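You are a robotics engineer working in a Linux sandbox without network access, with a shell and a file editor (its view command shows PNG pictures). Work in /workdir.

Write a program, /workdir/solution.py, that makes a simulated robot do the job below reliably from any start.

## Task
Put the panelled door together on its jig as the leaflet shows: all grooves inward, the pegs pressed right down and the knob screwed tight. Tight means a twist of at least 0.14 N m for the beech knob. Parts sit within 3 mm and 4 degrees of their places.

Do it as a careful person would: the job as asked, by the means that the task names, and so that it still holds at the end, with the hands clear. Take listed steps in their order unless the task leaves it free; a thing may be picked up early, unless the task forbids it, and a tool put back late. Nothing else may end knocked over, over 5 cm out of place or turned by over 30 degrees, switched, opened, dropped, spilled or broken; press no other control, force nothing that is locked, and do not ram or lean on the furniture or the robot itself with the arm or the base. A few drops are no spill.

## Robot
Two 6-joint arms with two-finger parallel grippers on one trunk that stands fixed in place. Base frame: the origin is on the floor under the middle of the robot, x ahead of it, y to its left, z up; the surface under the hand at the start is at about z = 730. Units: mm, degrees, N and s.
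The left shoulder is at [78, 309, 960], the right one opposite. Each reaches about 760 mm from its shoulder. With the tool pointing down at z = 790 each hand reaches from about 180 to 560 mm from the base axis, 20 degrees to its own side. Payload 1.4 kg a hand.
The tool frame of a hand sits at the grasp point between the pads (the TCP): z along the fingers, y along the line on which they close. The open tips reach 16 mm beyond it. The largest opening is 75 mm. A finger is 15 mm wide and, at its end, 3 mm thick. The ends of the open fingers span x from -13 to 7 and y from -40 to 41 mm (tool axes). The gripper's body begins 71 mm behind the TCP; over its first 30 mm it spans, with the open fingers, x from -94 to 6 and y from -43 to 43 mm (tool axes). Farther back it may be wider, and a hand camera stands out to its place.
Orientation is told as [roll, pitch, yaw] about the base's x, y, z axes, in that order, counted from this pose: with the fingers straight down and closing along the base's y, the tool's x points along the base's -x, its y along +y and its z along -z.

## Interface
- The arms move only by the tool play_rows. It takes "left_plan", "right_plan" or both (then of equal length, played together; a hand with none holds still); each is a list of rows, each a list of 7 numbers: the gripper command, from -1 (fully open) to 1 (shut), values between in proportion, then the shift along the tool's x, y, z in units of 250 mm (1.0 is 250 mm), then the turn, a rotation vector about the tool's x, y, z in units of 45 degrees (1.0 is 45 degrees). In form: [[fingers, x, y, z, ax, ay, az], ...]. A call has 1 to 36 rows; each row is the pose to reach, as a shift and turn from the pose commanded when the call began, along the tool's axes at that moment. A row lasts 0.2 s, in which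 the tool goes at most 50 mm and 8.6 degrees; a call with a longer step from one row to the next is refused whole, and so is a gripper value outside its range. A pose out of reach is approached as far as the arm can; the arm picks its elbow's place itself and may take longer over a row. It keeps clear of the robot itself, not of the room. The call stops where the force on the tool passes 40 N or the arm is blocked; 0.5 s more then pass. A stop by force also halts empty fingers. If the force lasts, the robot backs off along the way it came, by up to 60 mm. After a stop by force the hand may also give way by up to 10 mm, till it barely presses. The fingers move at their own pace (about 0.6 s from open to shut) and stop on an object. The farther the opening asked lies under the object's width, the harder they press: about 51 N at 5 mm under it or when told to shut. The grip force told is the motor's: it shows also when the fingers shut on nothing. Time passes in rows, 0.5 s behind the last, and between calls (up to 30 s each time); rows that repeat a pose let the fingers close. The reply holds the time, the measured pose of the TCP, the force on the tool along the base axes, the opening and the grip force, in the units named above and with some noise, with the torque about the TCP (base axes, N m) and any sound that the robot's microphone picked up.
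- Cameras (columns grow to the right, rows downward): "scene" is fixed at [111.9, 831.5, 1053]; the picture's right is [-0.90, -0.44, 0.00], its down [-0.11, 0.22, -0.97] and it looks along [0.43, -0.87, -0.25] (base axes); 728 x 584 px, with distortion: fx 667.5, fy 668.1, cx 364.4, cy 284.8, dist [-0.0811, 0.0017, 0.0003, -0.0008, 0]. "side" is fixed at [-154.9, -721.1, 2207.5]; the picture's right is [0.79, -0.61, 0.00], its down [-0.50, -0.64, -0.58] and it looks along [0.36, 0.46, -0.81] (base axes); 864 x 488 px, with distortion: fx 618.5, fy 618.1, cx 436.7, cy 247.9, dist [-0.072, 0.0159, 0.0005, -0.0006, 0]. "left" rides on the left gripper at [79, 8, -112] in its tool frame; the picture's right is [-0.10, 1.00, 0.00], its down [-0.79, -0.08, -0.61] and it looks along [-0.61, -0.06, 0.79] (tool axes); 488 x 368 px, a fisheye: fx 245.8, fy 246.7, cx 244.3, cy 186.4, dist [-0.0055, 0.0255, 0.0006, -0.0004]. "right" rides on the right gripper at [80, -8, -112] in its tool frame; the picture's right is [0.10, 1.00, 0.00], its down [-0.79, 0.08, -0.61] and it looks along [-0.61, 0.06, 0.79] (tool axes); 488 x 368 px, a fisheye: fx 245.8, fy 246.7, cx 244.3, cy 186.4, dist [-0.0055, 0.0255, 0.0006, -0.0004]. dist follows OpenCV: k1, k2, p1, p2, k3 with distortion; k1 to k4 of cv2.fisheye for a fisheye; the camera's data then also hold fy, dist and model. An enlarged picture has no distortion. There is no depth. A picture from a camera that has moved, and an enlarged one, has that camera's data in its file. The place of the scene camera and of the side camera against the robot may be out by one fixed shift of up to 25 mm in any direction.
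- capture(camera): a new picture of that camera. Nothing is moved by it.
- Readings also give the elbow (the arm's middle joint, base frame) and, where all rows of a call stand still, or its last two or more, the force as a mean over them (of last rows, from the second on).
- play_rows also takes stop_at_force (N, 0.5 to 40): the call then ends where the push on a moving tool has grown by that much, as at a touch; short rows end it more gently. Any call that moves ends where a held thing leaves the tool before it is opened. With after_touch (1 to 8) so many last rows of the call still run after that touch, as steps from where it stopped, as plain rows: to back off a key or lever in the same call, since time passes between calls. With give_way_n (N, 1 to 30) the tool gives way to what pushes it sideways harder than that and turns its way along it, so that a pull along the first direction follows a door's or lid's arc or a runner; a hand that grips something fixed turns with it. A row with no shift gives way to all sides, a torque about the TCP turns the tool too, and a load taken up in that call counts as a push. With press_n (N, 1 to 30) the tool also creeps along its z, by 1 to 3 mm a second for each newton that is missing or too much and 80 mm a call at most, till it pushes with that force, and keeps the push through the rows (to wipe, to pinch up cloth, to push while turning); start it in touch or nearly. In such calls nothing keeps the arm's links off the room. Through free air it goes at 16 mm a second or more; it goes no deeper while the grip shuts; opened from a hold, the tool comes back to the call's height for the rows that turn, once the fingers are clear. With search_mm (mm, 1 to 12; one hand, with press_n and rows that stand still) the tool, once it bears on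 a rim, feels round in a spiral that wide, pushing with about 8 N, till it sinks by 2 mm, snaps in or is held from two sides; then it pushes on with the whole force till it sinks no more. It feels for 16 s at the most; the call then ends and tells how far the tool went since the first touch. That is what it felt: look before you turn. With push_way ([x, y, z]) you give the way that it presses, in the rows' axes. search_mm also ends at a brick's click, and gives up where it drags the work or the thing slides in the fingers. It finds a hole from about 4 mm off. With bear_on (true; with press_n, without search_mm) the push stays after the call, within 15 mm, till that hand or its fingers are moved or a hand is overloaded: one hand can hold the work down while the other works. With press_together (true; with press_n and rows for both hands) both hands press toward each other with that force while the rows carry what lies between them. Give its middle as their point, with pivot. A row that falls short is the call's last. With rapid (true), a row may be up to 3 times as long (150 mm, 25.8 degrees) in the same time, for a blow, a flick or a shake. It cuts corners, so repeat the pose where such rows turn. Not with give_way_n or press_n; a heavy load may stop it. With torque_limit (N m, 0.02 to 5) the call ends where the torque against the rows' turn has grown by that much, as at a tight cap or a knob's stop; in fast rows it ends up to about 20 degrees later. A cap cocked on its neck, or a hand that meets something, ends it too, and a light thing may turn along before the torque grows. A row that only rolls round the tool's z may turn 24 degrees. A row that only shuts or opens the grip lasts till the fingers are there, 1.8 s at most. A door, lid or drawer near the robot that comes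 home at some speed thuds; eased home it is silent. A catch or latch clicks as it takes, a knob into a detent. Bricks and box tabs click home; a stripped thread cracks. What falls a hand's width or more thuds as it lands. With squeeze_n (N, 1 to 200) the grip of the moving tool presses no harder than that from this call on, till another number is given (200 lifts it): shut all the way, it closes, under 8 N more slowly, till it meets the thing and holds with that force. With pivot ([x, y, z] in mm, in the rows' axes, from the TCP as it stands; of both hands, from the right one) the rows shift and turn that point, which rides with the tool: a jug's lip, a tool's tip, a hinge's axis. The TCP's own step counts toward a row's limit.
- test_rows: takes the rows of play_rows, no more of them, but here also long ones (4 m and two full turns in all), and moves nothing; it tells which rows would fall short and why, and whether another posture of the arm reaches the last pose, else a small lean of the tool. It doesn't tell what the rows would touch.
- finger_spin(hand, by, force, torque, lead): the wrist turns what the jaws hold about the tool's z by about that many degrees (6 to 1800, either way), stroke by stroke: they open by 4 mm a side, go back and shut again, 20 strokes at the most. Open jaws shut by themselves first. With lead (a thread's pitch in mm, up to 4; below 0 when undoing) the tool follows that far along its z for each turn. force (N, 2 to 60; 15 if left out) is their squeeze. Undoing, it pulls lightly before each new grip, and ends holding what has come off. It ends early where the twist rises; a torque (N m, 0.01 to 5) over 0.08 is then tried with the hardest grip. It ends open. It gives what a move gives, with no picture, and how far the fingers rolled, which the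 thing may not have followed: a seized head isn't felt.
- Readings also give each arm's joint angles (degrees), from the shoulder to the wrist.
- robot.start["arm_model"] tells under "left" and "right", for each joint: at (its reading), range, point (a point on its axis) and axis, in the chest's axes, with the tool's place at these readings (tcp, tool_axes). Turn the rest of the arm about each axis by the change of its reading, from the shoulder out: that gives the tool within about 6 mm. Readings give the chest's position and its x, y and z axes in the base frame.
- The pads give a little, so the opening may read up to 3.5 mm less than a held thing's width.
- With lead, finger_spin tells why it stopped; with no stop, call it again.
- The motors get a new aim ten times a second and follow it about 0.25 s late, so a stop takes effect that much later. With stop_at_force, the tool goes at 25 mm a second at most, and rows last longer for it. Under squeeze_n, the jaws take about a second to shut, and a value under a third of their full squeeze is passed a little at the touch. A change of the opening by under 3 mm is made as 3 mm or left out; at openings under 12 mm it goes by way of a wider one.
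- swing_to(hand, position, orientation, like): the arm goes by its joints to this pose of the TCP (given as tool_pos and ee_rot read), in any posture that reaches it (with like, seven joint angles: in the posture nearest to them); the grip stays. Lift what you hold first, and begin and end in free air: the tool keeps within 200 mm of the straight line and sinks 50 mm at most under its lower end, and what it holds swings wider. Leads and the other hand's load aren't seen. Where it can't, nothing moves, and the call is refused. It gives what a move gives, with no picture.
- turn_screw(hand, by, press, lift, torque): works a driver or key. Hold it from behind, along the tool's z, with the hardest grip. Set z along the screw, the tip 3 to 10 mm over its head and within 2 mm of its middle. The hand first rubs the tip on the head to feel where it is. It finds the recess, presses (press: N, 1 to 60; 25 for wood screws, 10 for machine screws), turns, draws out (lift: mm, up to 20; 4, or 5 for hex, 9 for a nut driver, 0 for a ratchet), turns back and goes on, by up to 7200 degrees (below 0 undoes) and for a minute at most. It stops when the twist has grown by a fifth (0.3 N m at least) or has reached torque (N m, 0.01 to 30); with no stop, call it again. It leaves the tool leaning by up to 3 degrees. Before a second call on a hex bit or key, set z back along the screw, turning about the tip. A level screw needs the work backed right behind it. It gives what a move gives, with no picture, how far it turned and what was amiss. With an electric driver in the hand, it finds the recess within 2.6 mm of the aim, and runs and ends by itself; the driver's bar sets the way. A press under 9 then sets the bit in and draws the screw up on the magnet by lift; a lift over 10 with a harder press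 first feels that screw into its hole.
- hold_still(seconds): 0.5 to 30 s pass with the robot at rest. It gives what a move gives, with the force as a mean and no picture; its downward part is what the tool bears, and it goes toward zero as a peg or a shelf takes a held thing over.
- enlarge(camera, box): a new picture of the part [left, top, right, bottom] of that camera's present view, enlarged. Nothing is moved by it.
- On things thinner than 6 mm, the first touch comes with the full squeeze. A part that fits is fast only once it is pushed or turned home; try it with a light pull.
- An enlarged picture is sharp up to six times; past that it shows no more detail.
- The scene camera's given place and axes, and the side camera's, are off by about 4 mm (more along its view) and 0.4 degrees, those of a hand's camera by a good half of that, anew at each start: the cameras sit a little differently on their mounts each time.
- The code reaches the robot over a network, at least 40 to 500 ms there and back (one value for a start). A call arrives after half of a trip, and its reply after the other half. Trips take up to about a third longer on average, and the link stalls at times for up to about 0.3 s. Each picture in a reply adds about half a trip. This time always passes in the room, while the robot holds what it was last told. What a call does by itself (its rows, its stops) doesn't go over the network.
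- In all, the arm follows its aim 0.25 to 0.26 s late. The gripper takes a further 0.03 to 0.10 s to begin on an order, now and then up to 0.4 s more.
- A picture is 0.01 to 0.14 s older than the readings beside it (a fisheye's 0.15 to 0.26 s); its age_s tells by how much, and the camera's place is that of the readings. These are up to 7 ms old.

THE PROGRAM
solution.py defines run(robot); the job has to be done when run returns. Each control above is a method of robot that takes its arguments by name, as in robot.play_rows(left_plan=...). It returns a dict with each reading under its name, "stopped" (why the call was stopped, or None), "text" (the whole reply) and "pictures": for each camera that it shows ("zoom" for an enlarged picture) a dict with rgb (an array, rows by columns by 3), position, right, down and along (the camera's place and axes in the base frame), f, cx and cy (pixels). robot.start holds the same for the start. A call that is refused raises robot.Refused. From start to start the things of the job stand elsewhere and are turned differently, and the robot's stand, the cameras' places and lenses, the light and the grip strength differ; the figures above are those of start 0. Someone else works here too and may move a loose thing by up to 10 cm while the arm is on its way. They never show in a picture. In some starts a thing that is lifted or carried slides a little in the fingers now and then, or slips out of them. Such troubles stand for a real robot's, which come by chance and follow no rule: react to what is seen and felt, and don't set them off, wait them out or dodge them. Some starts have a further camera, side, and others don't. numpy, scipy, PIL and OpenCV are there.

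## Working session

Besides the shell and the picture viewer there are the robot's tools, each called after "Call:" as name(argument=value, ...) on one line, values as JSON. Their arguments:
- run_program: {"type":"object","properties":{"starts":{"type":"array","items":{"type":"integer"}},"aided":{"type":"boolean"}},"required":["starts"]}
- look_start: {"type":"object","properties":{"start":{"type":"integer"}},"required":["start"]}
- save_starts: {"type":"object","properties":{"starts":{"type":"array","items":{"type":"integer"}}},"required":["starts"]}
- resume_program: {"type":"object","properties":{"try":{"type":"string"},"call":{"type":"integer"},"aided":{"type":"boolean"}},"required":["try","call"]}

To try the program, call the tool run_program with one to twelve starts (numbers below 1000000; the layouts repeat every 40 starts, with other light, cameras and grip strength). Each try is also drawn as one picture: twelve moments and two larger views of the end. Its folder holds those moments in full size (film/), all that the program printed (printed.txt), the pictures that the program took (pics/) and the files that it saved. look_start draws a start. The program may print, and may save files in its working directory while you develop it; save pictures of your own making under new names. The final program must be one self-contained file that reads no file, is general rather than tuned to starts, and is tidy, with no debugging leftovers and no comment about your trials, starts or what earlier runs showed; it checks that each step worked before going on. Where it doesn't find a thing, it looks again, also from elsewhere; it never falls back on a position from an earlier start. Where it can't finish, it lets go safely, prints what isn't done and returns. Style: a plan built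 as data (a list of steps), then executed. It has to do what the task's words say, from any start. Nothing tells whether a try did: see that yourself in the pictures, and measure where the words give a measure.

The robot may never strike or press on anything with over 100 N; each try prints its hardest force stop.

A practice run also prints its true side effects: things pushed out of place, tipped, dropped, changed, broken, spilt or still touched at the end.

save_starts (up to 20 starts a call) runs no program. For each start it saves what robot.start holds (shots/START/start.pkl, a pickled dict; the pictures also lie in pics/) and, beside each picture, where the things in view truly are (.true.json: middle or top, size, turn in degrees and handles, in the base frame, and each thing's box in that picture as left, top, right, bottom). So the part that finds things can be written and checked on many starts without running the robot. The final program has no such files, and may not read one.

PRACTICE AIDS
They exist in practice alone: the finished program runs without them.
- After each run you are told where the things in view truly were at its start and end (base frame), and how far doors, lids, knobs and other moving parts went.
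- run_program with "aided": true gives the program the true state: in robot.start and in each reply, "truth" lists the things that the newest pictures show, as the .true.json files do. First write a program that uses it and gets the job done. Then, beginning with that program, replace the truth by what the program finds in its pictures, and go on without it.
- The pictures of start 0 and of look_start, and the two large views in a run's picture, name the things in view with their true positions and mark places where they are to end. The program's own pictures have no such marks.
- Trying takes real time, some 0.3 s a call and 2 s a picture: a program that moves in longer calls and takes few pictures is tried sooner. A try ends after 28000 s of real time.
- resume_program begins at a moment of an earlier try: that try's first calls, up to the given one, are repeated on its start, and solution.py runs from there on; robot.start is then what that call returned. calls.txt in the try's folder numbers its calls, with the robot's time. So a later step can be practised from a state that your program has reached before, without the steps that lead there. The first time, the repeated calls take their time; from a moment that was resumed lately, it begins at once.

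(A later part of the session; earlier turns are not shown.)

```bash
cd /workdir; cat dev/src/6_grasp.py; cat dev/drops.py dev/harness.py
```

```text
# ------------------------------------------------------------------ choosing a grasp

PAD = np.array([1.0, 0.0, 9.0])    # the middle of the pads' contact with a part, in the tool frame
# Things that are held by a round part: its diameter, and the fingertips' height over the thing's bottom.
ROUND_GRIPS = {"peg": (10, 21), "knob": (30, 13), "knob stile": (6, 21.5), "fallen peg": (10, 1.3)}
# How far a held thing may slip between two looks: along, across and up between the pads, and turning about these axes.
SLIP_FLAT, SLIP_ROUND = (1.0, 0.1, 0.6, 0.3, 1.5, 0.2), (0.3, 0.1, 0.6, 0.3, 1.2, 1.0)
PRESSES = (8, 14, 20, 25, 30, 35)    # N on a peg
FIRM_STROKE = 30
TILTS = (0, -8, 8, -16, 16, -24, 24, -32, -40)
RIGHTING_TILT = 28    # a thing that is taken with the hand so tilted can be stood up


def lowest_tip(T, gap):
    return min(apply(T, finger_corners(gap, sign).reshape(-1, 3))[:, 2].min() for sign in (-1, 1))


def cheapest(options, size=2):
    """The tuple with the lowest cost at its head."""
    return min(options, key=lambda option: option[0], default=(math.inf,) + (None,) * (size - 1))


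def crowding(room):
    """The cost of having only so many mm of room around the hand."""
    return max(0, 7 - room) / 3 + max(0, 3.5 - room) if room > 1 else math.inf


class Grasp:
    """One way for an arm to hold a thing: fingers across its width, so far along it, the hand tilted along it."""

    def __init__(self, arm, thing, flip, offset, tilt):
        self.arm, self.thing, self.offset, self.tilt, self.round = arm, thing, offset, tilt, thing.kind in ROUND_GRIPS
        rolled = min(16 * abs(thing.pose()[2, 1]), 3.5 if "panel" in thing.kind else 5)    # the lower finger has to clear the board
        self.width, level = ROUND_GRIPS.get(thing.kind, (thing.shape.width, 3.5 + rolled))
        if thing.shape.fallen and thing.pose()[2, 3] > 12:    # on the door, the fingers have to clear its frame
            level = np.clip(21.5 - thing.pose()[2, 3], level, 3.5)
        self.gap, self.rise = min(75.0, self.width + 20), thing.shape.height + 12 - level
        G = flat(offset, 0, flip) @ pose(turn=(0, tilt, 0)) @ TOOL_DOWN @ pose(-PAD)
        self.hold = moved(G, z=level - lowest_tip(G, 0))
        self.awkward = (tilt / 14) ** 2 + (0 if self.round else (offset / (0.2 * thing.shape.length)) ** 2)
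        if thing.kind == "peg":    # the camera would see the hole at a grazing angle
            self.awkward += (max(0, -tilt - 12) / 4) ** 2
        if thing.kind == "knob stile":    # its weight would swivel it between the pads
            self.awkward += 2 * abs(math.cos(flip * RAD))
        self.squeeze = 200 if self.width <= 10 else 40
        pads = flat(offset, 0, flip, apply(self.hold, PAD)[2])
        self.slip = np.linalg.solve(adjoint(np.eye(4)), adjoint(pads)) * (SLIP_ROUND if self.round else SLIP_FLAT)

    @staticmethod
    def options(arms, thing):
        shape = thing.shape
        flips, offsets, tilts = range(0, shape.period, 180), [k * shape.length / 10 for k in (0, -1, 1, -2, 2)], TILTS
        if shape.fallen:
            flips, offsets, tilts = (0, 180), [shape.length / 4], TILTS + (RIGHTING_TILT,)
        elif thing.kind in ROUND_GRIPS:
            flips, offsets = range(0, shape.period, 15), [0 if shape.round else STUD]
        return [Grasp(arm, thing, *choice) for arm in arms for choice in itertools.product(flips, offsets, tilts)]

    def tool(self, T):
        """The tool's pose for the thing at T."""
        return T @ self.hold

    def strain(self, stations, things, gap):
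        """The cost of having the thing at these poses, and those poses, turned as suits best if the thing allows."""
        shape, best = self.thing.shape, (math.inf, None)
        turned = [[T @ flat(0, 0, turn) for T in stations] for turn in range(0, 360, shape.period)]
        for cost, poses in sorted(((max(self.arm.stretch(self.tool(T)) for T in poses), poses) for poses in turned), key=lambda o: o[0]):
            if cost < best[0]:
                room = min(self.arm.clearance(self.tool(T), gap, things) for T in poses)
                cost += 6 * any(self.arm.hidden(self.tool(T), T[:3, 3]) for T in poses)
                best = cheapest([best, (cost + crowding(room), poses)])
        return best

    def pick_cost(self, T, things):
        """The cost of taking the thing where it lies at T, its pose for that, and the gap of the fingers.

        In a tight place they open less, and at last their tips wedge in beside it.
        """
        for extra, gap, wedge in ((0, self.gap, 0), (4, self.width + 12, 0), (9, self.width + 6, 6)):
            cost, poses = self.strain([T], things, gap - wedge)
            if poses:
                return self.awkward + extra + cost + 3 * self.thing.misses.count((self.arm, self.tilt)), poses[0], gap
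        return math.inf, None, None

    def work_cost(self, stations, things):
        if self.thing.kind == "knob" and self.tilt:
            return math.inf, None
        cost, poses = self.strain(stations, things, self.width + 5)
        return self.awkward + cost, poses


def free_places(arm, thing, things):
    """Poses on the board where the thing could lie with room around it."""
    outline = thing.shape.edges[::3]
    for x, y in itertools.product(range(-150, 151, 30), range(-330, 331, 55)):
        for yaw in range(0, thing.shape.period, 45):
            points = apply(flat(x, y, yaw), outline)
            if (np.abs(points[:, :2]) < (171, 395)).all() and arm.room(points, np.zeros(len(points)), things) > 14:
                yield flat(x, y, yaw)


def in_the_way(thing, T):
    """Whether a thing lying at T reaches into the area in which the door is put together."""
    x, y, _ = apply(T, thing.shape.edges).T
    return ((x < 90) & (np.abs(y) < 174)).any()


def plan_grasp(arms, thing, stations):
    """The best grasp of the thing on its way to the stations: cost, grasp, and the place for a regrasp or None."""
    things = arms[0].obstacles(thing)
    grasps = Grasp.options(arms, thing)
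    picks = [(g.pick_cost(thing.T, things)[0], g) for g in grasps]
    works = [(g.work_cost(stations, things)[0], g) for g in grasps]
    best = cheapest([(pick + work, g, None) for (pick, g), (work, _) in zip(picks, works) if pick < 20], 3)
    if best[0] > (19 if thing.kind == "peg" else 9):
        picks, works = ([o for arm in arms for o in sorted((o for o in options if o[1].arm is arm and o[0] < math.inf), key=lambda o: o[0])[:6]]
                        for options in (picks, works))
        for T in free_places(arms[0], thing, things):
            cost = 7 + (np.linalg.norm(T[:2, 3] - thing.T[:2, 3]) + np.linalg.norm(T[:2, 3] - stations[0][:2, 3])) / 300
            if cost + cheapest(picks)[0] + cheapest(works)[0] < best[0]:
                down, grasp = cheapest([(c + g.strain([T], things, g.gap)[0], g) for c, g in picks if cost + c + cheapest(works)[0] < best[0]])
                up = [c + g.awkward + g.strain([T], things, g.gap)[0] for c, g in works if cost + down + c < best[0]]
                best = cheapest([best, (cost + down + min(up, default=math.inf), grasp, T)])
    return best


def plan_righting(arms, thing):
    """Where to set down a fallen peg: at a free place, and so nearly upright that it drops onto its foot."""
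    shape, things, options = thing.shape, arms[0].obstacles(thing), []
    standing = pose(turn=(0, 0.25 * shape.topples, 0)) @ inv(shape.axis)
    places = [T for T in free_places(arms[0], Thing("knob", None), things) if abs(T[0, 3]) < 125]
    for arm in arms:
        grasp, best = Grasp(arm, thing, 0, shape.length / 4, RIGHTING_TILT), (math.inf, None)
        for place, yaw in itertools.product(places, range(0, 360, 15)):
            T, cost = place @ flat(0, 0, yaw) @ standing, math.dist(place[:2, 3], thing.T[:2, 3]) / 200
            if cost + arm.stretch(grasp.tool(T)) < best[0]:
                best = cheapest([best, (cost + grasp.strain([T], things, grasp.gap)[0], T)])
        if best[1] is not None:
            options.append((plan_grasp(arms, thing, [best[1]])[0], best[1]))
    if not options:
        raise Trouble(f"no hand can stand the {thing.kind} up")
    return cheapest(options)[1]


def plan_push(arms, thing, point, way):
    """The best way to push a thing with shut fingers, by way along the line through point: cost, arm, the tool's pose at first touch."""
    things, (points, _), options = arms[0].obstacles(thing), hand_points(0), []
    line = flat(*point, math.degrees(math.atan2(way[1], way[0])))
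    along, outline = line[:2, 0], apply(inv(line) @ thing.T, thing.shape.edges)
    behind = outline[np.abs(outline[:, 1]) < 12, 0].min() - 30
    for level, yaw, lean, tilt, arm in itertools.product((4, 14, 23), (-90, 90, 0, 180), (0, -10, 10, -20, 20, -38, 38), TILTS, arms):
        cost = (tilt / 14) ** 2 + (lean / 8) ** 2 + level / 8 + (yaw % 180 == 0)
        if cost < cheapest(options)[0]:
            T = flat(0, 0, yaw) @ pose(turn=(lean, 0, 0)) @ pose(turn=(0, tilt, 0)) @ TOOL_DOWN
            T = line @ moved(T, behind, -apply(T, (2.5, 0, 13))[1], level - lowest_tip(T, 0))
            if arm.reach(moved(T, *(25 * along + way))) is None:
                continue
            for _ in range(7):
                apart = distances(thing.shape, thing.T, apply(T, points)).min()
                T = moved(T, *(apart * along))
            path = [moved(T, *shift) for shift in (-7 * along, way / 2, way + 4 * along)]
            cost += max(map(arm.stretch, path)) + 3 * arm.hidden(T, thing.T[:3, 3]) if apart < 0.5 else math.inf
            room = min(arm.clearance(U, 0, things) for U in path) if cost < cheapest(options)[0] else 0
            options.append((cost + crowding(room), arm, T))
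    return cheapest([option for option in options if option[0] < math.inf], 3)


def plan_press(arms, peg):
    """The best way to press on the top of a peg with shut fingertips: cost, arm and the tool's pose."""
    things, options = arms[0].obstacles(peg), []
    for tilt, yaw, arm in itertools.product(TILTS, range(0, 360, 15), arms):
        T = flat(0, 0, yaw) @ pose(turn=(0, tilt, 0)) @ TOOL_DOWN
        tips = apply(T, [(x, 0, TIP) for x in (0, 2.5, 5)])
        T = moved(T, *(apply(peg.T, (0, 0, 34)) - tips[np.argmin(tips[:, 2] - (0, 0.2, 0))]))
        cost = (tilt / 14) ** 2 + arm.stretch(T) + min(np.abs(inv(arm.pose()) @ T - np.eye(4))[:3].dot((60, 60, 60, 1)).max() / 30, 2)
        if cost < cheapest(options)[0]:
            q = arm.aim(T, (0, 0, -PRESSES[-1]))
            beyond = max(0, (JOINT_LIMITS[:, 0] - q).max(), (q - JOINT_LIMITS[:, 1]).max(), (10 - arm.allowance(q, 0)) / 3)
            options.append((cost + 2 * beyond + crowding(arm.clearance(T, 0, things)), arm, T))
    if cheapest(options)[0] == math.inf:
        raise Trouble("no hand can press the peg")
    return cheapest(options)


def ease_of_taking(arms, thing, T):
    """The cost of the best grasp of a thing that lies at T, 30 at most."""
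    things, best = arms[0].obstacles(thing), 30
    for grasp in sorted(Grasp.options(arms, thing), key=lambda g: g.awkward):
        if grasp.awkward < best - 1:
            best = min(best, grasp.pick_cost(T, things)[0])
    return best


def plan_shove(arms, thing):
    """The push that takes a thing to where it is easier to grip, without running into others; None if there is none."""
    solids, options, best = arms[0].world.solids(thing), [], (math.inf, None)
    for heading, length in itertools.product(range(0, 360, 90), (22, 45)):
        way = length * flat(0, 0, yaw_of(thing.T) + heading)[:2, 0]
        path = [resting(thing.shape, moved(thing.T, *(share * way)), solids) for share in (0.3, 0.6, 1, 1.15)]
        if all(-1 < T[2, 3] < thing.T[2, 3] + 2.5 for T in path) and (np.abs(path[-1][:2, 3]) < (160, 385)).all():
            ease = ease_of_taking(arms, thing, path[2])
            if ease < 25:
                options.append((ease + length / 30 + np.linalg.norm(path[2][:2, 3]) / 50, way))
    for cost, way in sorted(options, key=lambda option: option[0]):
        if cost < best[0]:
            best = cheapest([best, (cost + plan_push(arms, thing, thing.T[:2, 3], way)[0] / 2, way)])
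    return best[1]


def plan_spin(arms, knob):
    """The best way to turn the knob clockwise in strokes: cost, grasp, the yaw at which a stroke begins, and its angle.

    Last comes the yaw at which a short firm stroke begins: there the pads close along x, and can push the stile too.
    """
    things, options = arms[0].obstacles(knob), []
    for arm in arms:
        grasp = Grasp(arm, knob, 0, 0, 0)
        tools = {yaw: grasp.tool(flat(*knob.T[:2, 3], yaw, 18)) for yaw in range(0, 360, 15)}
        costs = {yaw: arm.stretch(T) if arm.clearance(T, grasp.gap, things) > 2 else math.inf for yaw, T in tools.items()}
        for first, sweep in itertools.product(tools, (150, 120, 90, 60)):
            rolls = [arm.joints_for(tools[(first - a) % 360]) for a in (0, sweep)]
            cost = max(costs[(first - a) % 360] for a in range(0, sweep + 1, 15))
            if cost < math.inf and abs(rolls[0][5] - rolls[1][5]) < sweep + 40:
                askew, firm = min((abs(wrap(first - a - FIRM_STROKE / 2 - 90, 180)), a) for a in range(0, sweep - FIRM_STROKE + 1, 15))
                options.append((cost + 300 / sweep + askew / 8, grasp, first, sweep, first - firm))
    if not options:
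        raise Trouble("no hand can turn the knob")
    return cheapest(options)
"""Dev only: let go of things in mid carry to see where they end."""
from harness import *
def drop(job,thing,stations,rng,row=None):
    for _ in range(3):
        was=thing.T
        try: grasp,turned=job.take(thing,stations);break
        except Trouble as e:
            say(e);job.world.put(thing,was,(0.7,0.7,0,0,0,0));job.free_hands()
    arm=grasp.arm
    way=arm.route(arm.holding(moved(turned[0],z=0)))
    k=row if row is not None else int(rng.integers(2,max(3,min(len(way),18))))
    since=thing.pose();send=arm.send
    def opened(steps,**o):
        rows=[[1.0 if i<k else 0.2,*(np.divide(s,250).tolist()),*(np.divide(t,45).tolist())] for i,(s,t) in enumerate(steps[:k+3])]
        arm.note(arm.robot.play_rows(**{arm.name+'_plan':rows}));arm.command=arm.other.command=None
        arm.load=None;job.world.let_fall(thing,since);raise Trouble('dropped')
    arm.send=opened
    try: arm.follow(way)
    except Trouble: pass
    del arm.send
    say('dropped',thing.kind,'row',k,'of',len(way),'hand',fmt(arm.pose()@TOOL_DOWN))
def truly(r,name):
    b=[t for t in r.truth if 'board' in t['name']];h=[t for t in r.truth if 'hinge' in t['name']];global B
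    if b or h: B=b[0]['centre'] if b else np.add(h[0]['centre'],(-69,0,0))
    return [(round(t['centre'][0]-B[0]),round(t['centre'][1]-B[1]),round(t['centre'][2]-750),t['tilt']) for t in r.truth if t['name'].endswith(name)]
def trial(r,job,thing,stations,rng,row=None):
    name=thing.kind.split()[-1]
    drop(job,thing,stations,rng,row)
    for k in range(3):
        try:
            job.free_hands()
            if thing.lost: job.search()
            if not k: say(' found',thing.kind,fmt(thing.T),min(truly(r,name),key=lambda t:math.dist(t[:2],thing.T[:2,3])))
            job.stand_up(thing);say(' ends',thing.kind,fmt(thing.T),min(truly(r,name),key=lambda t:math.dist(t[:2],thing.T[:2,3])));break
        except Trouble as e:
            say('T',e,truly(r,name))
            if 'not found' in str(e) or k==1: raise
_pr=core.plan_righting
def pr(arms,t):
    T=_pr(arms,t);note('righting at',(T@t.shape.axis)[:3,3].round(),'from',fmt(t.T));return T
core.plan_righting=pr
def tumble(job,thing,rng,box=(-130,20,-150,150),z=8):
    """Take the thing and let it go, leaning, somewhere."""
    for _ in range(3):
        try: grasp,_=job.take(thing,[flat(-40,0,0,34)]);break
        except Trouble as e: say('T take',e);job.free_hands();job.stand_up(thing)
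    arm=grasp.arm
    for _ in range(300):
        lean=30 if thing.kind=='peg' else 48;a=rng.uniform(0,6.28)
        T=flat(rng.uniform(*box[:2]),rng.uniform(*box[2:]),rng.uniform(0,360),z+lean/4)@pose(turn=(lean*math.cos(a),lean*math.sin(a),0))
        if arm.stretch(arm.holding(T))<4 and arm.clearance(arm.holding(T),grasp.gap,arm.obstacles())>8: break
    with contextlib.suppress(Trouble):
        arm.travel(arm.holding(T));arm.set_gap(grasp.gap+10)
    if thing.hand: arm.load=None;job.world.let_fall(thing,thing.pose())
    arm.slide(moved(arm.pose(),z=35))
_drop=drop
def use_tumble(**k):
    global drop
    drop=lambda job,thing,st,rng,row: tumble(job,thing,rng,**k)

def probe(r,job,name):
    """Log the true tilt around each call while a fallen thing is being stood up."""
    play=core.Arm.send
    def send(a,steps,**o):
        play(a,steps,**o);t=a.load
        if t is not None and t.shape.fallen and tilt_of(t.pose())>60:
            r.capture(camera=a.name);U=t.pose()@t.shape.axis
            say('  up',len(steps),'model',round(tilt_of(U),1),U[:3,3].round(1),'true',min(truly(r,name),key=lambda x:math.dist(x[:2],U[:2,3])),a.gap)
    core.Arm.send=send

def toss(job,thing,stations,rng,box=(-70,100,-130,130),z=30,spin=180):
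    """Take the thing as for its work and let it go somewhere over the door."""
    for k in range(4):
        try: grasp,_=job.take(thing,stations);break
        except Trouble as e:
            say('T take',e)
            if k==3 or 'not found' in str(e): raise
            job.free_hands()
    arm=grasp.arm;since=thing.pose()
    for _ in range(500):
        T=flat(rng.uniform(*box[:2]),rng.uniform(*box[2:]),yaw_of(since)+rng.uniform(-spin,spin),z)@pose(turn=(*rng.uniform(-8,8,2),0))
        p=apply(T,thing.shape.edges)
        if arm.stretch(arm.holding(T))<6 and arm.clearance(arm.holding(T),grasp.gap+10,arm.obstacles())>8 and arm.room(p,0*p[:,0],arm.obstacles())>3: break
    with contextlib.suppress(Trouble):
        arm.travel(arm.holding(T));arm.set_gap(min(75,grasp.gap+10))
    if thing.hand: arm.load=None;job.world.let_fall(thing,moved(since,z=10))
    arm.slide(moved(arm.pose(),z=35))
    say('tossed',thing.kind,'at',fmt(T))
def refind(r,job,thing):
    try: job.search()
    except Trouble as e: say('T',e,truly(r,thing.kind));raise
    say(' found',fmt(thing.T),min(truly(r,thing.kind),key=lambda t:math.dist(t[:2],thing.T[:2,3])))
"""Development wrapper: logs calls, saves overlays and snapshots for resume_program."""
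import os,sys,time,pickle,copy
os.environ.setdefault('OMP_NUM_THREADS','1')
import numpy as np
import core,dbg
from core import *
np.set_printoptions(precision=2,suppress=True,linewidth=200)
class Tap:
    def __init__(s,robot): s.r=robot;s.start=robot.start;s.Refused=robot.Refused;s.n=0;s.t=0;s.log=[];s.truth=robot.start.get('truth')
    def __getattr__(s,k):
        f=getattr(s.r,k)
        def g(**kw):
            s.n+=1;r=f(**kw);s.t=r.get('time',s.t)
            if r.get('truth'): s.truth=r['truth']
            s.log.append((s.n,k,kw,{a:b for a,b in r.items() if a!='pictures'}))
            if 'out of reach' in r.get('text',''): note('  !!',[l for l in r['text'].split('\n') if 'out of reach' in l][0][:170])
            if r.get('stopped') or r.get('heard'): (note if r.get('heard')=='snap' or 'torque_limit' in kw else say)('  !!',k,str(r.get('stopped')).split('; the comm')[0],r.get('heard'))
            return r
        return g
TAP=None
def say(*a): print(f'[{TAP.n} {TAP.t:.0f}s]',*a,flush=True)
def ab(k): return ''.join(w[0] for w in k.split())
def fmt(T): return '(%.1f %.1f %.1f|%.1f %.1f %.1f)'%(*T[:3,3],*turn_of(T@flat(0,0,-yaw_of(T)))[:2],yaw_of(T))
def dump(job,name):
    objs=[job]+job.arms;keep=[o.robot for o in objs];rep=[(a.reply,getattr(a,'views',None)) for a in job.arms];ed=job.world.__dict__.pop('edges',None)
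    for o in objs: o.robot=None
    for a in job.arms: a.reply={k:v for k,v in a.reply.items() if k!='pictures'};a.views=None
    pickle.dump(job,open(name,'wb'))
    for o,k in zip(objs,keep): o.robot=k
    for a,(r,v) in zip(job.arms,rep): a.reply,a.views=r,v
    job.world.edges=ed
def snap(job,tag=''):
    dump(job,f'snap_{TAP.n}.pkl');note('SNAP',tag)
def load(path,robot=None):
    job=pickle.load(open(path,'rb'))
    for o in [job]+job.arms: o.robot=robot
    for t in job.world.things: vars(t).pop('shape',None)
    job.world.base.shape=SHAPES["pedestal's cover"]
    class R: start=pickle.load(open('/workdir/shots/0/start.pkl','rb'))
    fresh=Job(R)
    for o,f in zip([job,job.world]+job.arms+job.world.things,[fresh,fresh.world]+fresh.arms+[fresh.world.jig]*30):
        for k,v in vars(f).items(): vars(o).setdefault(k,v)
    if job.worker not in job.arms: job.worker=job.arms[0]
    job.arms[1].other,job.arms[0].other=job.arms
    for t in job.world.things:
        if t is not job.world.jig and hasattr(t,'misses'): t.misses=t.misses.copy()
    return job
VERBOSE=0;OVERLAY=True;LINES=[]
def note(*a):
    LINES.append(f'[{TAP.n} {TAP.t:.0f}s] '+' '.join(map(str,a)))
    if VERBOSE: print(LINES[-1],flush=True)
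def say(*a):
    LINES.append(f'[{TAP.n} {TAP.t:.0f}s] '+' '.join(map(str,a)));print(LINES[-1][:130],flush=True)
_ne=core.World.normal_equations
def ne(W,arm,edges,scale): W.edges=edges;return _ne(W,arm,edges,scale)
core.World.normal_equations=ne
_take=core.World.take_in
def take_in(W,arm,views):
    T0=arm.pose();f=_take(W,arm,views);D=arm.pose()[:3,3]-T0[:3,3]
    if TAP is None: return f
    bad=' '.join(f'{ab(k.kind)}:{v.count}/{v.share:.2f}/{v.worst:.1f}' for k,v in f.items() if (v.count>15 and (v.share<.8 or v.worst<.6) or k is arm.load or k is FOCUS[0]) and k.kind!='board')
    t=arm.load or FOCUS[0]
    note(' look',arm.name[0],fmt(arm.pose()@TOOL_DOWN),'corr',D.round(1),bad,(('L' if arm.load else 'F')+fmt(t.pose())) if t else '',np.array(arm.reply[arm.name+'_ft_force']),arm.gap)
    if OVERLAY: dbg.save(dbg.overlay(W,arm,views,1.3),f'look_{TAP.n:04d}.jpg')
    return f
core.World.take_in=take_in
FOCUS=[None]
def trace(name,show):
    f=getattr(core.Job,name)
    def g(self,*a,**k):
        note('>',name,show(*a,**k));r=f(self,*a,**k)
        if isinstance(r,bool): note('<',name,r)
        return r
    setattr(core.Job,name,g)
def _g(g,*a,**k): FOCUS[0]=g.thing;return f'{g.thing.kind} {g.arm.name} off{g.offset:.0f} tilt{g.tilt}'
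for n in ('pick','put_down','feed','release'): trace(n,_g)
_tap=core.Arm.tap
def _tp(a,hi,lo):
    _tap(a,hi,lo);L=a.load.T if a.load else np.eye(4);note('  tap aim',(lo@L)[:3,3].round(1),'got',(a.pose()@L)[:3,3].round(1),a.reply[a.name+'_ft_force'])
core.Arm.tap=_tp
def _p(t,point,way): FOCUS[0]=t;return f'{t.kind} at{np.round(point,1)} by{np.round(way,1)}'
trace('push',_p)
_att=core.Job.attempt
def attempt(job,name,step,args):
    k=[p[0] for p in PLAN].index(name);dump(job,f'snap_{TAP.n}.pkl');n0=TAP.n;t0=TAP.t
    note('=====',k,name)
    _att(job,name,step,args)
    note('DONE',k,name,f'(from {n0})',fmt(FOCUS[0].pose()) if FOCUS[0] else '');SUM.append(f'{k}@{n0}');flush()
core.Job.attempt=attempt
SUM=[]
core.print=lambda *a: say(*a)
def steps(robot,run=None,n=0,first=0,last=99,tries=None):
    """Run PLAN[first:last], from the start or from a snapshot."""
    r=tap(robot,n)
    if tries: core.TRIES=tries
    try:
        job=load(f'/workdir/runs/{run}/snap_{n}.pkl',r) if run else Job(r)
        for p in PLAN[first:last]: job.attempt(*p)
        snap(job)
        if last>=len(PLAN): job.finish()
    except (Trouble,robot.Refused) as e: say('TROUBLE',e);snap(job);job.finish()
    finally: finish()
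def flush():
    pickle.dump(TAP.log,open('log.pkl','wb'));open('trace.txt','w').write('\n'.join(LINES)+'\n')
def tap(robot,n=0):
    global TAP
    TAP=Tap(robot);TAP.n=n;return TAP
T0=time.time()
def finish():
    print('real %.0f s'%(time.time()-T0),' '.join(SUM));flush()
def things(job):
    for t in job.world.things[2:]: print('  ',t.kind,'LOST' if t.lost else fmt(t.pose()))
```

```bash
cd /workdir; cat dev/src/3_vision.py; cat dev/replay.py; cat /tmp/a6.py; ls runs/057*/ | head -30; cat runs/057*/printed.txt | cut -c1-170
```

```text
# ------------------------------------------------------------------ pictures

class View:
    """One picture with its lens, and the part of it that the hand's own gripper leaves free."""

    def __init__(self, picture):
        self.rgb = picture["rgb"]
        self.size = np.array(self.rgb.shape[1::-1])
        self.f = np.array([picture["f"], picture.get("fy", picture["f"])])
        self.centre = np.array([picture["cx"], picture["cy"]])
        self.fisheye = picture.get("model") == "fisheye"
        self.dist = np.array(picture.get("dist", [0, 0, 0, 0]), float)
        u, _, v = np.linalg.svd(np.array([picture["right"], picture["down"], picture["along"]], float).T)
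        self.given = pose(picture["position"])
        self.given[:3, :3] = u @ v
        self.wood = self.rgb.astype(np.float32) @ np.float32([0.9, 0.3, -0.45])
        self.free = np.ones(self.rgb.shape[:2], np.uint8)
        self.camera, self.contrast = self.given, 20.0

    def walnut(self):
        """High where the picture is as red and as dark as a peg."""
        red, green, _ = cv2.split(cv2.GaussianBlur(self.rgb.astype(np.float32) + 8, (0, 0), 0.9))
        return 1000 * (red / green) ** 2 / green.clip(50) ** 0.17

    def bend(self, angle):
        a2, k = angle * angle, self.dist
        return 1 + a2 * (k[0] + a2 * (k[1] + a2 * (k[2] + a2 * k[3])))

    def project(self, points):
        if self.fisheye:
            r = np.hypot(points[:, 0], points[:, 1]) + 1e-9
            angle = np.arctan2(r, points[:, 2])
            scale = angle * self.bend(angle) / r
        else:
            scale = 1 / np.maximum(points[:, 2], 1.0)
            scale *= 1 + self.dist[0] * np.minimum((points[:, :2] ** 2).sum(1) * scale ** 2, 1.5)
        return points[:, :2] * scale[:, None] * self.f + self.centre

    def rays(self, pixels):
        u = (pixels - self.centre) / self.f
        if not self.fisheye:
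            return unit(np.c_[u, np.ones(len(u))])
        angle = r = np.hypot(*u.T) + 1e-9
        for _ in range(5):
            angle = r / self.bend(angle)
        return np.c_[u * (np.sin(angle) / r)[:, None], np.cos(angle)]

    def shows(self, points, margin=4, masked=True):
        """Pixels of points in the camera's frame, and which of them are in sight."""
        px = self.project(points)
        ok = (points[:, 2] > 0.42 * np.linalg.norm(points, axis=1)) & ((px > margin) & (px < self.size - 1 - margin)).all(1)
        if masked:
            ok[ok] = self.free[px[ok, 1].round().astype(int), px[ok, 0].round().astype(int)] > 0
        return px, ok

    def hide_gripper(self, mount, gap):
        slabs = [np.r_[a, b] for sign in (-1, 1) for c in [finger_corners(gap, sign)] for a, b in zip(c, c[1:])]
        slabs += [np.array(list(itertools.product((-94, 8), (y, y + 23), (-59, -100)))) for y in (-46, -23, 0, 23)]
        for corners in slabs:
            hull = cv2.convexHull(self.project(apply(inv(mount), corners)).clip(-5000, 5000).round().astype(np.int32))
            cv2.fillConvexPoly(self.free, hull, 0)
        self.free = cv2.erode(self.free, np.ones((3, 3), np.uint8), iterations=int(2 + self.f[0] / 130))

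    def sample(self, image, pixels):
        p = pixels.astype(np.float32)
        return cv2.remap(image, p[..., 0], p[..., 1], cv2.INTER_CUBIC, borderMode=cv2.BORDER_REPLICATE)

    def edge_profiles(self, pixels, normals, reach, walnut):
        """Steps along each normal, and by how many percent the picture gets lighter, or redder, across each step."""
        image, percent = (self.walnut, 300) if walnut else (self.wood, 100)
        steps = np.arange(-reach - 1.25, reach + 1.3, 0.5)
        along = np.c_[normals[:, 1], -normals[:, 0]]
        line = pixels[:, None] + steps[:, None] * normals[:, None]
        level = sum(self.sample(image, line + k * along[:, None]) for k in (-1.3, 0, 1.3)) / 3
        return (steps[3:] + steps[:-3]) / 2, (level[:, 3:] - level[:, :-3]) * percent / (level.mean(1, keepdims=True).clip(0) + 15)


def plan_view(view, grid, screens, walnut=False):
    """A picture laid on a level grid of points: its brightness there, and how steeply each point is seen, or 0."""
    local = apply(inv(view.camera), grid.reshape(-1, 3))
    px, ok = view.shows(local)
    ok[ok] = cast(screens, view.camera[:3, 3], unit(local[ok]) @ view.camera[:3, :3].T)[2] < 0
    level = view.sample(view.walnut if walnut else view.wood, px.clip(-1e4, 1e4).reshape(*grid.shape[:2], 2))
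    return np.maximum(level, 0) + 5, (ok * (view.camera[2, 3] - grid[0, 0, 2]) / np.linalg.norm(local, axis=1)).reshape(level.shape)


def plan_map(views, grid, screens, board=None, walnut=False):
    """The pictures laid on a level grid of points: 1 where it is light, -1 where dark, 0 where unseen.

    Where the board's points are given, light means lighter than the board nearby, which holds in a shadow too.
    With walnut, it means redder than what is close beside.
    """
    total, weight = np.zeros(grid.shape[:2], np.float32), np.full(grid.shape[:2], 1e-9, np.float32)
    for view in views:
        level, steep = plan_view(view, grid, screens, walnut)
        seen = steep > (0 if board is None else 0.7)
        if seen.sum() > 500:
            if board is None:
                dark, light = np.percentile(level[seen], (8, 95))
                signed = 4 * (level - dark) / max(light - dark, 0.6 * dark) - 2
            else:
                cells, step = (9, 0.135) if walnut else (35, 0.5)
                ground = np.where(seen, cv2.blur(level, (3, 3)), np.float32(999)) * board
                signed = (2 * np.log(level / (cv2.morphologyEx(ground, cv2.MORPH_OPEN, np.ones((cells, cells))) + 1)) / step - 2) * board
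            w = seen * steep ** (1 if board is None else 10)
            total += w * signed.clip(-1, 1)
            weight += w
    return total / weight


def level_grid(xs, ys, z, step):
    x, y = np.meshgrid(np.arange(*xs, step), np.arange(*ys, step), indexing="ij")
    return np.dstack([x, y, np.full(x.shape, float(z))])


def footprint(shape, T, grid, grow=0.0):
    """Which grid points lie under the shape at pose T."""
    p = apply(inv(T), grid.reshape(-1, 3))[:, None, :2]
    inside = (p > shape.boxes[:, :2, 0] - grow) & (p < shape.boxes[:, :2, 1] + grow)
    return inside.all(2).any(1).reshape(grid.shape[:2])


def best_match(image, grid, radius, yaws, zones):
    """The score and pose at which a pattern fits the plan map best.

    zones(patch, T) gives, for the pattern at pose T, pairs of a sign (1 for light) and the patch's points in that zone.
    """
    step = grid[1, 0, 0] - grid[0, 0, 0]
    half = step * math.ceil(radius / step)
    patch = level_grid((-half, half + 1), (-half, half + 1), 0, step)
    found = []
    for yaw in yaws:
        pattern = zones(patch, flat(0, 0, yaw))
        kernel = sum(sign * zone / zone.sum() for sign, zone in pattern) / len(pattern)
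        score = cv2.filter2D(image, -1, kernel.astype(np.float32), borderType=cv2.BORDER_CONSTANT)
        i, j = np.unravel_index(score.argmax(), score.shape)
        found.append((score[i, j], flat(*grid[i, j, :2], yaw)))
    return max(found, key=lambda match: match[0])


def board_zones(patch, T):
    """Light table beside the board, dark between its ends, the light stile and fence, the dark work area."""
    x, y, _ = apply(inv(T), patch).transpose(2, 0, 1)
    y = np.abs(y)
    return [(1, (np.abs(x) < 150) & (y > 405) & (y < 445)), (-1, (np.abs(x) < 170) & (y > 330) & (y < 398)),
            (1, (x > 178) & (x < 210) & (y < 400)), (1, (x > 50) & (x < 100) & (y < 170)),
            (-1, (x > -170) & (x < 45) & (y < 170)), (-1, (x > 0) & (x < 45) & (y < 170)),
            (-1, (x > 40) & (x < 170) & (y > 176) & (y < 205))]


def likely_places(shape, image, grid):
    """The poses at which the plan map best shows a light footprint of this shape within a dark rim."""
    def zones(patch, T):
        return [(1, footprint(shape, T, patch)), (-1, footprint(shape, T, patch, 10) & ~footprint(shape, T, patch, 2))]

    untried = np.ones(image.shape, bool)
    for _ in range(3):
        score, T = best_match(image * untried, grid, shape.length / 2 + 20, [0] if shape.period < 180 else range(0, 180, 5), zones)
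        if score > 0.3:
            untried &= ~footprint(shape, T, grid)
            yield T


def outlined_places(shape, views, things, screens):
    """The poses at which edges that the known things don't explain best trace this shape, lying on top of the door."""
    (_, length), (_, width), (_, top) = max(shape.boxes, key=lambda box: (np.diff(box[:2]).prod(), box[2, 1]))
    grid, near, slopes, found = level_grid((-180, 180), (-300, 300), 20 + top, 2), np.ones((3, 3)), [], []
    for view in views:
        level, steep = plan_view(view, grid, screens)
        _, tone, which = (v.reshape(level.shape) for v in cast(things, view.camera[:3, 3], unit(grid.reshape(-1, 3) - view.camera[:3, 3])))
        blank = (steep > 0.5) & (which >= 0) & (cv2.morphologyEx(tone + 20.0 * which, cv2.MORPH_GRADIENT, near) == 0)
        slopes.append((np.dstack(np.gradient(cv2.GaussianBlur(np.log(level), (0, 0), 0.6))), cv2.erode(blank * 1.0, near)))
    patch, door = level_grid(*[(-2 * int(length / 2 + 10), 2 * int(length / 2 + 10) + 1)] * 2, 0, 2), (np.abs(grid) < (115, 175, 99)).all(2)
    for yaw in range(0, 180, 2):
        (x, y, _), score = np.abs(apply(flat(0, 0, -yaw), patch)).transpose(2, 0, 1), 0
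        for turn, sides in ((0, (np.abs(x - length) < 1.2) & (y < width)), (90, (np.abs(y - width) < 1.2) & (x < length))):
            axes = flat(0, 0, yaw + turn)[:2, :2]
            edge = sum(blank * (cv2.dilate((np.abs(slope @ axes) @ (20, -40)).clip(0, 1), near) - 0.3) for slope, blank in slopes)
            score += cv2.filter2D(edge, -1, sides * 1.0, borderType=cv2.BORDER_CONSTANT) * door
        found.append((score.max(), flat(*grid.reshape(-1, 3)[score.argmax(), :2], yaw)))
    peaks = [found[k] for k in range(90) if found[k][0] >= max(found[k - 1][0], found[k - 89][0])]
    return [T for _, T in sorted(peaks, key=lambda peak: -peak[0])[:3]]


def box_hits(boxes, origin, ways):
    """For each ray and box the distance to it (inf for a miss) and the axis of the face that is hit."""
    t = (boxes - origin[:, None]) / np.where(np.abs(ways) < 1e-9, 1e-9, ways)[:, None, :, None]
    near, far = np.minimum(t[..., 0], t[..., 1]), np.maximum(t[..., 0], t[..., 1]).min(2)
    enter = near.max(2)
    return np.where((enter < far) & (enter > 0), enter, np.inf), near.argmax(2)


def cast(things, origin, ways, skip=None):
    """Distance, tone and index of what each ray meets first; beyond the board lies the light table.

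    With skip, that thing is left out and the holes count too: this gives the background of its outline.
    """
    depth, tone, which = np.full(len(ways), np.inf), np.full(len(ways), TOP), np.full(len(ways), -1)
    for k, thing in enumerate(things):
        if k == skip:
            continue
        back = inv(thing.pose())
        start, local = apply(back, origin), ways @ back[:3, :3].T
        i = np.nonzero(box_hits(thing.shape.bounds[None], start, local)[0][:, 0] < depth)[0]
        reach, axis = box_hits(thing.shape.boxes, start, local[i])
        box, row = reach.argmin(1), np.arange(len(i))
        nearer = reach[row, box] < depth[i]
        i, box, row = i[nearer], box[nearer], row[nearer]
        depth[i], which[i] = reach[row, box], k
        tone[i] = thing.shape.tones[box, (axis[row, box] == 2).astype(int)]
        for *middle, radius in thing.shape.holes if skip is not None else ():
            tone[i[np.linalg.norm(start + local[i] * depth[i, None] - middle, axis=1) < radius + 1.5]] = UNSURE
    return depth, tone, which


class Edges:
    """Edge points of one body in one view, with picture normals that point from dark to light.

    Sharp points lie right against the dark; the others have a side face of unknown brightness beside them.
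    """

    def __init__(self, view, body, points, normals, sharp, walnut=False):
        self.view, self.body, self.points, self.normals, self.sharp = view, body, points, normals, sharp
        self.walnut, self.found, self.strength = walnut, None, None

    def linearise(self):
        """Pixels, their change along the normals for a twist of the body, and pixels per mm."""
        world = apply(self.body.pose(), self.points)
        local = apply(inv(self.view.camera), world)
        px = self.view.project(local)
        slope = np.stack([((self.view.project(local + 0.01 * axis) - px) * self.normals).sum(1) / 0.01
                          for axis in self.view.camera[:3, :3]], 1)
        return px, np.c_[slope, np.cross(world, slope)], np.linalg.norm(slope, axis=1)

    def search(self, reach):
        px = self.view.project(apply(inv(self.view.camera) @ self.body.pose(), self.points))
        steps, rise = self.view.edge_profiles(px, self.normals, reach, self.walnut)
        k = (rise * np.exp(-0.4 * (steps / reach) ** 2))[:, 1:-1].argmax(1) + 1
        before, peak, after = (rise[np.arange(len(k)), k + d] for d in (-1, 0, 1))
        offset = 0.25 * (before - after) / np.minimum(before - 2 * peak + after, -1e-6)
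        self.found = (px * self.normals).sum(1) + steps[k] + offset.clip(-0.5, 0.5)
        self.strength = np.where(np.abs(offset) < 0.5, peak, 0)


def picture_normals(view, local, ways):
    along = unit(view.project(local + 0.1 * ways) - view.project(local))
    return np.c_[-along[:, 1], along[:, 0]]


def seen_at(view, things, pixels, skip=None):
    return cast(things, view.camera[:3, 3], view.rays(pixels) @ view.camera[:3, :3].T, skip)[:2]


def box_edges(view, things, wanted):
    """The edges of the wanted things where the camera should see a light top against something darker."""
    pieces = []
    for k, thing in enumerate(things):
        if thing in wanted and not thing.shape.round:
            T = inv(view.camera) @ thing.pose()
            local = apply(T, thing.shape.edges)
            px, ok = view.shows(local)
            normals = picture_normals(view, local[ok], thing.shape.edge_ways[ok] @ T[:3, :3].T)
            pieces.append((np.full(ok.sum(), k), thing.shape.edges[ok], np.linalg.norm(local[ok], axis=1), normals, px[ok]))
    if not pieces:
        return []
    owner, points, distance, normals, px = map(np.concatenate, zip(*pieces))
    (depth0, tone0), (depth1, tone1) = (seen_at(view, things, px + offset * normals) for offset in (-0.04, 0.04))
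    on_edge = np.minimum(np.abs(depth0 - distance), np.abs(depth1 - distance)) < 1.2
    dark, light = np.minimum(tone0, tone1), np.maximum(tone0, tone1)
    normals *= np.sign(tone1 - tone0)[:, None]
    i = np.nonzero(on_edge & (dark >= 0) & (dark < TOP) & (light == TOP))[0]
    below, above = (seen_at(view, things, px[i] + offset * normals[i])[1] for offset in (-2.5, 2.5))
    sharp = np.zeros(len(owner), bool)
    sharp[i] = (below == DARK) & (dark[i] == DARK)
    i = i[(above == TOP) & (below != TOP)]
    return [Edges(view, things[k], points[j], normals[j], sharp[j]) for k in np.unique(owner[i]) for j in [i[owner[i] == k]]]


def marked_edges(view, things, body, points, ways, outward, tone, skip=None, masked=True, walnut=False):
    """Outline points of something of this tone that show against the opposite tone. Walnut shows by its redness against all."""
    T = inv(view.camera) @ body.pose()
    local = apply(T, points)
    px, ok = view.shows(local, masked=masked)
    normals = picture_normals(view, local, ways @ T[:3, :3].T)
    normals *= np.sign(((view.project(local + 0.1 * outward @ T[:3, :3].T) - px) * normals).sum(1))[:, None]
    for offset in (0.3, 3.0):
        depth, behind = seen_at(view, things, px + offset * normals, skip)
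        ok &= (walnut | (behind == TOP - tone)) & (depth > np.linalg.norm(local, axis=1) - 1.5 * offset - 1)
    return [Edges(view, body, points[ok], normals[ok] * (1 if tone == DARK else -1), ok[ok], walnut)] if ok.any() else []


def round_outline(shape, eye):
    """Points, directions and outward normals of the outline of a turned part seen from eye."""
    axis = unit(np.array([0, 0, shape.height / 2]) - eye)
    a = unit(np.cross(axis, (0.6, 0.8, 0.01)))
    rays = shape.skin - eye
    plane = np.c_[rays @ a, rays @ np.cross(axis, a)] / (rays @ axis)[:, None]
    hull = cv2.convexHull((plane * 1000).astype(np.float32), returnPoints=False).ravel()
    loop, head = shape.skin[hull], shape.head[hull]
    ways = np.roll(loop, -1, 0) - loop
    run = np.r_[0, np.cumsum(np.linalg.norm(ways, axis=1))]
    at = np.arange(0, run[-1], 2.0)
    k = np.searchsorted(run, at, "right") - 1
    at, k = (v[(head == np.roll(head, -1))[k]] for v in (at, k))
    points = loop[k] + unit(ways[k]) * (at - run[k])[:, None]
    outward = unit(np.cross(ways[k], points - eye))
    return points, unit(ways[k]), outward * np.sign((outward * (points - loop.mean(0))).sum(1))[:, None]


def expected_edges(view, things, wanted):
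    edges = box_edges(view, things, wanted)
    for k, thing in enumerate(things):
        if thing in wanted and thing.shape.round:
            outline = round_outline(thing.shape, apply(inv(thing.pose()), view.camera[:3, 3]))
            lit = (outline[2][:, 2] < 0.1) | (thing.hand is None) | (thing.shape.tone == DARK)    # the hand shades the top
            found = marked_edges(view, things, thing, *(v[lit] for v in outline), thing.shape.tone, skip=k)
            if thing.shape.tone == DARK and (thing.shape.fallen or thing.hand is None and not any(len(e.points) > 8 for e in found)):
                found = marked_edges(view, things, thing, *outline, TOP, skip=k, walnut=True)
            edges += found
        elif thing in wanted and thing.shape.holes:
            points = np.concatenate([ring(r, z, 16, x, y) for x, y, z, r in thing.shape.holes])
            outward = np.tile(ring(1, 0), (len(thing.shape.holes), 1))
            edges += marked_edges(view, things, thing, points, np.cross((0, 0, 1), outward), outward, DARK)
    return edges


def finger_edges(view, things, hand):
    points, ways, outward = [], [], []
    for sign, (line, out) in itertools.product((-1, 1), zip(FINGER_OUTLINES, (-1, 1))):
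        ends = np.array(line, float) * (1, sign, 1)
        points.append(np.linspace(*ends, 8))
        ways.append(np.tile(unit(ends[1] - ends[0]), (8, 1)))
        outward.append(np.tile((0, sign * out, 0), (8, 1)))
    return marked_edges(view, things, hand, *map(np.concatenate, (points, ways, outward)), DARK, masked=False)

"""Offline: views and readings of a logged run."""
import glob,os,json,pickle
from harness import *
from PIL import Image
def looks(run):
    """{call number of the capture: (arm name, last reply, [views])}"""
    log=pickle.load(open(f'/workdir/runs/{run}/log.pkl','rb'))
    fs=sorted([f for f in glob.glob(f'/workdir/runs/{run}/pics/*.json') if not os.path.basename(f).startswith('000') and not f.endswith('true.json')],key=lambda f:int(os.path.basename(f).split('_')[0]))
    caps=[];last=None
    for n,k,kw,r in log:
        if 'left_tool_pos' in r: last=r
        if k in('capture','enlarge'): caps.append((n,k,kw['camera'],last))
    out={}
    for f,(n,k,a,r) in zip(fs[len(fs)-len(caps):],caps):
        if k=='capture': cur=out[n]=(a,r,[f])
        else: cur[2].append(f)
    return out
def view(f):
    j=json.load(open(f));j['rgb']=np.array(Image.open(f[:-5]+'.png').convert('RGB'));return View(j)
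def at(job,L,n):
    a,r,fs=L[n];arm=job.arms[a=='right'];arm.note(r);arm.views=[view(f) for f in fs];return arm
import sys;sys.path.insert(0,'/workdir/dev')
from replay import *
import harness;harness.TAP=None
run='055_start327';L=looks(run)
job=load(f'/workdir/runs/{run}/snap_437.pkl');W=job.world
t=job.part('knob stile');t.lost=True
V=[]
for n in (453,457,459,461,463,466,469,472,475,478,481,484):
    arm=at(job,L,n);W.take_in(arm,arm.views);V+=arm.views;v=V[-2:]
    t0=time.time();f=outlined_places(t.shape,v,W.known(),[W.base]);wo=W.agreement(v,*W.known()).score
    print(n,[(*T[:2,3].astype(int).tolist(),round(yaw_of(T))) for T in f],round(time.time()-t0,1))
    for T in either_way(t.shape,f[:1]):
        fit,T=W.settle(t,v,T,True);print('    ',fmt(T),fit.count,round(fit.share,2),round(fit.worst,2),fit.sides,fit.good,W.agreement(v,*W.known(),Thing(t.kind,T)).score-wo)
calls.txt
film
film.png
log.pkl
look_0282.jpg
look_0286.jpg
look_0292.jpg
look_0294.jpg
look_0296.jpg
look_0299.jpg
look_0303.jpg
look_0309.jpg
look_0315.jpg
look_0318.jpg
look_0323.jpg
look_0329.jpg
look_0331.jpg
look_0334.jpg
look_0338.jpg
look_0343.jpg
look_0346.jpg
look_0348.jpg
look_0351.jpg
look_0360.jpg
look_0362.jpg
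look_0364.jpg
look_0366.jpg
look_0370.jpg
look_0373.jpg
look_0376.jpg
[289 787s] tossed short muntin at (14.9 52.3 34.0|-6.7 -0.6 -110.3)
[299 828s]  found (17.0 53.8 19.5|-2.0 0.1 -115.0) (16, 54, 30, 2)
[310 868s]   !! play_rows stopped in row 12 (left hand): the held thing left the tool None
[313 873s] tossed short muntin at (-72.2 105.1 34.0|7.0 6.1 6.6)
[315 879s]  found (-54.4 92.0 0.0|0.0 0.0 18.6) (-54, 92, 10, 0)
[324 904s]   !! play_rows stopped in row 8 (left hand): the held thing left the tool None
[327 910s] tossed short muntin at (0.9 141.1 34.0|5.9 -3.1 -8.4)
[331 922s]  found (-24.1 118.2 19.4|5.0 -0.2 3.0) (-24, 118, 30, 6)
[341 955s] tossed short muntin at (-33.2 114.4 34.0|7.8 -1.0 -49.2)
[343 963s]  found (-45.5 100.1 0.0|0.0 0.0 152.2) (-44, 102, 22, 25)
[474 1568s] T take not found: short muntin
[474 1568s] TROUBLE not found: short muntin
real 1582 s 
```

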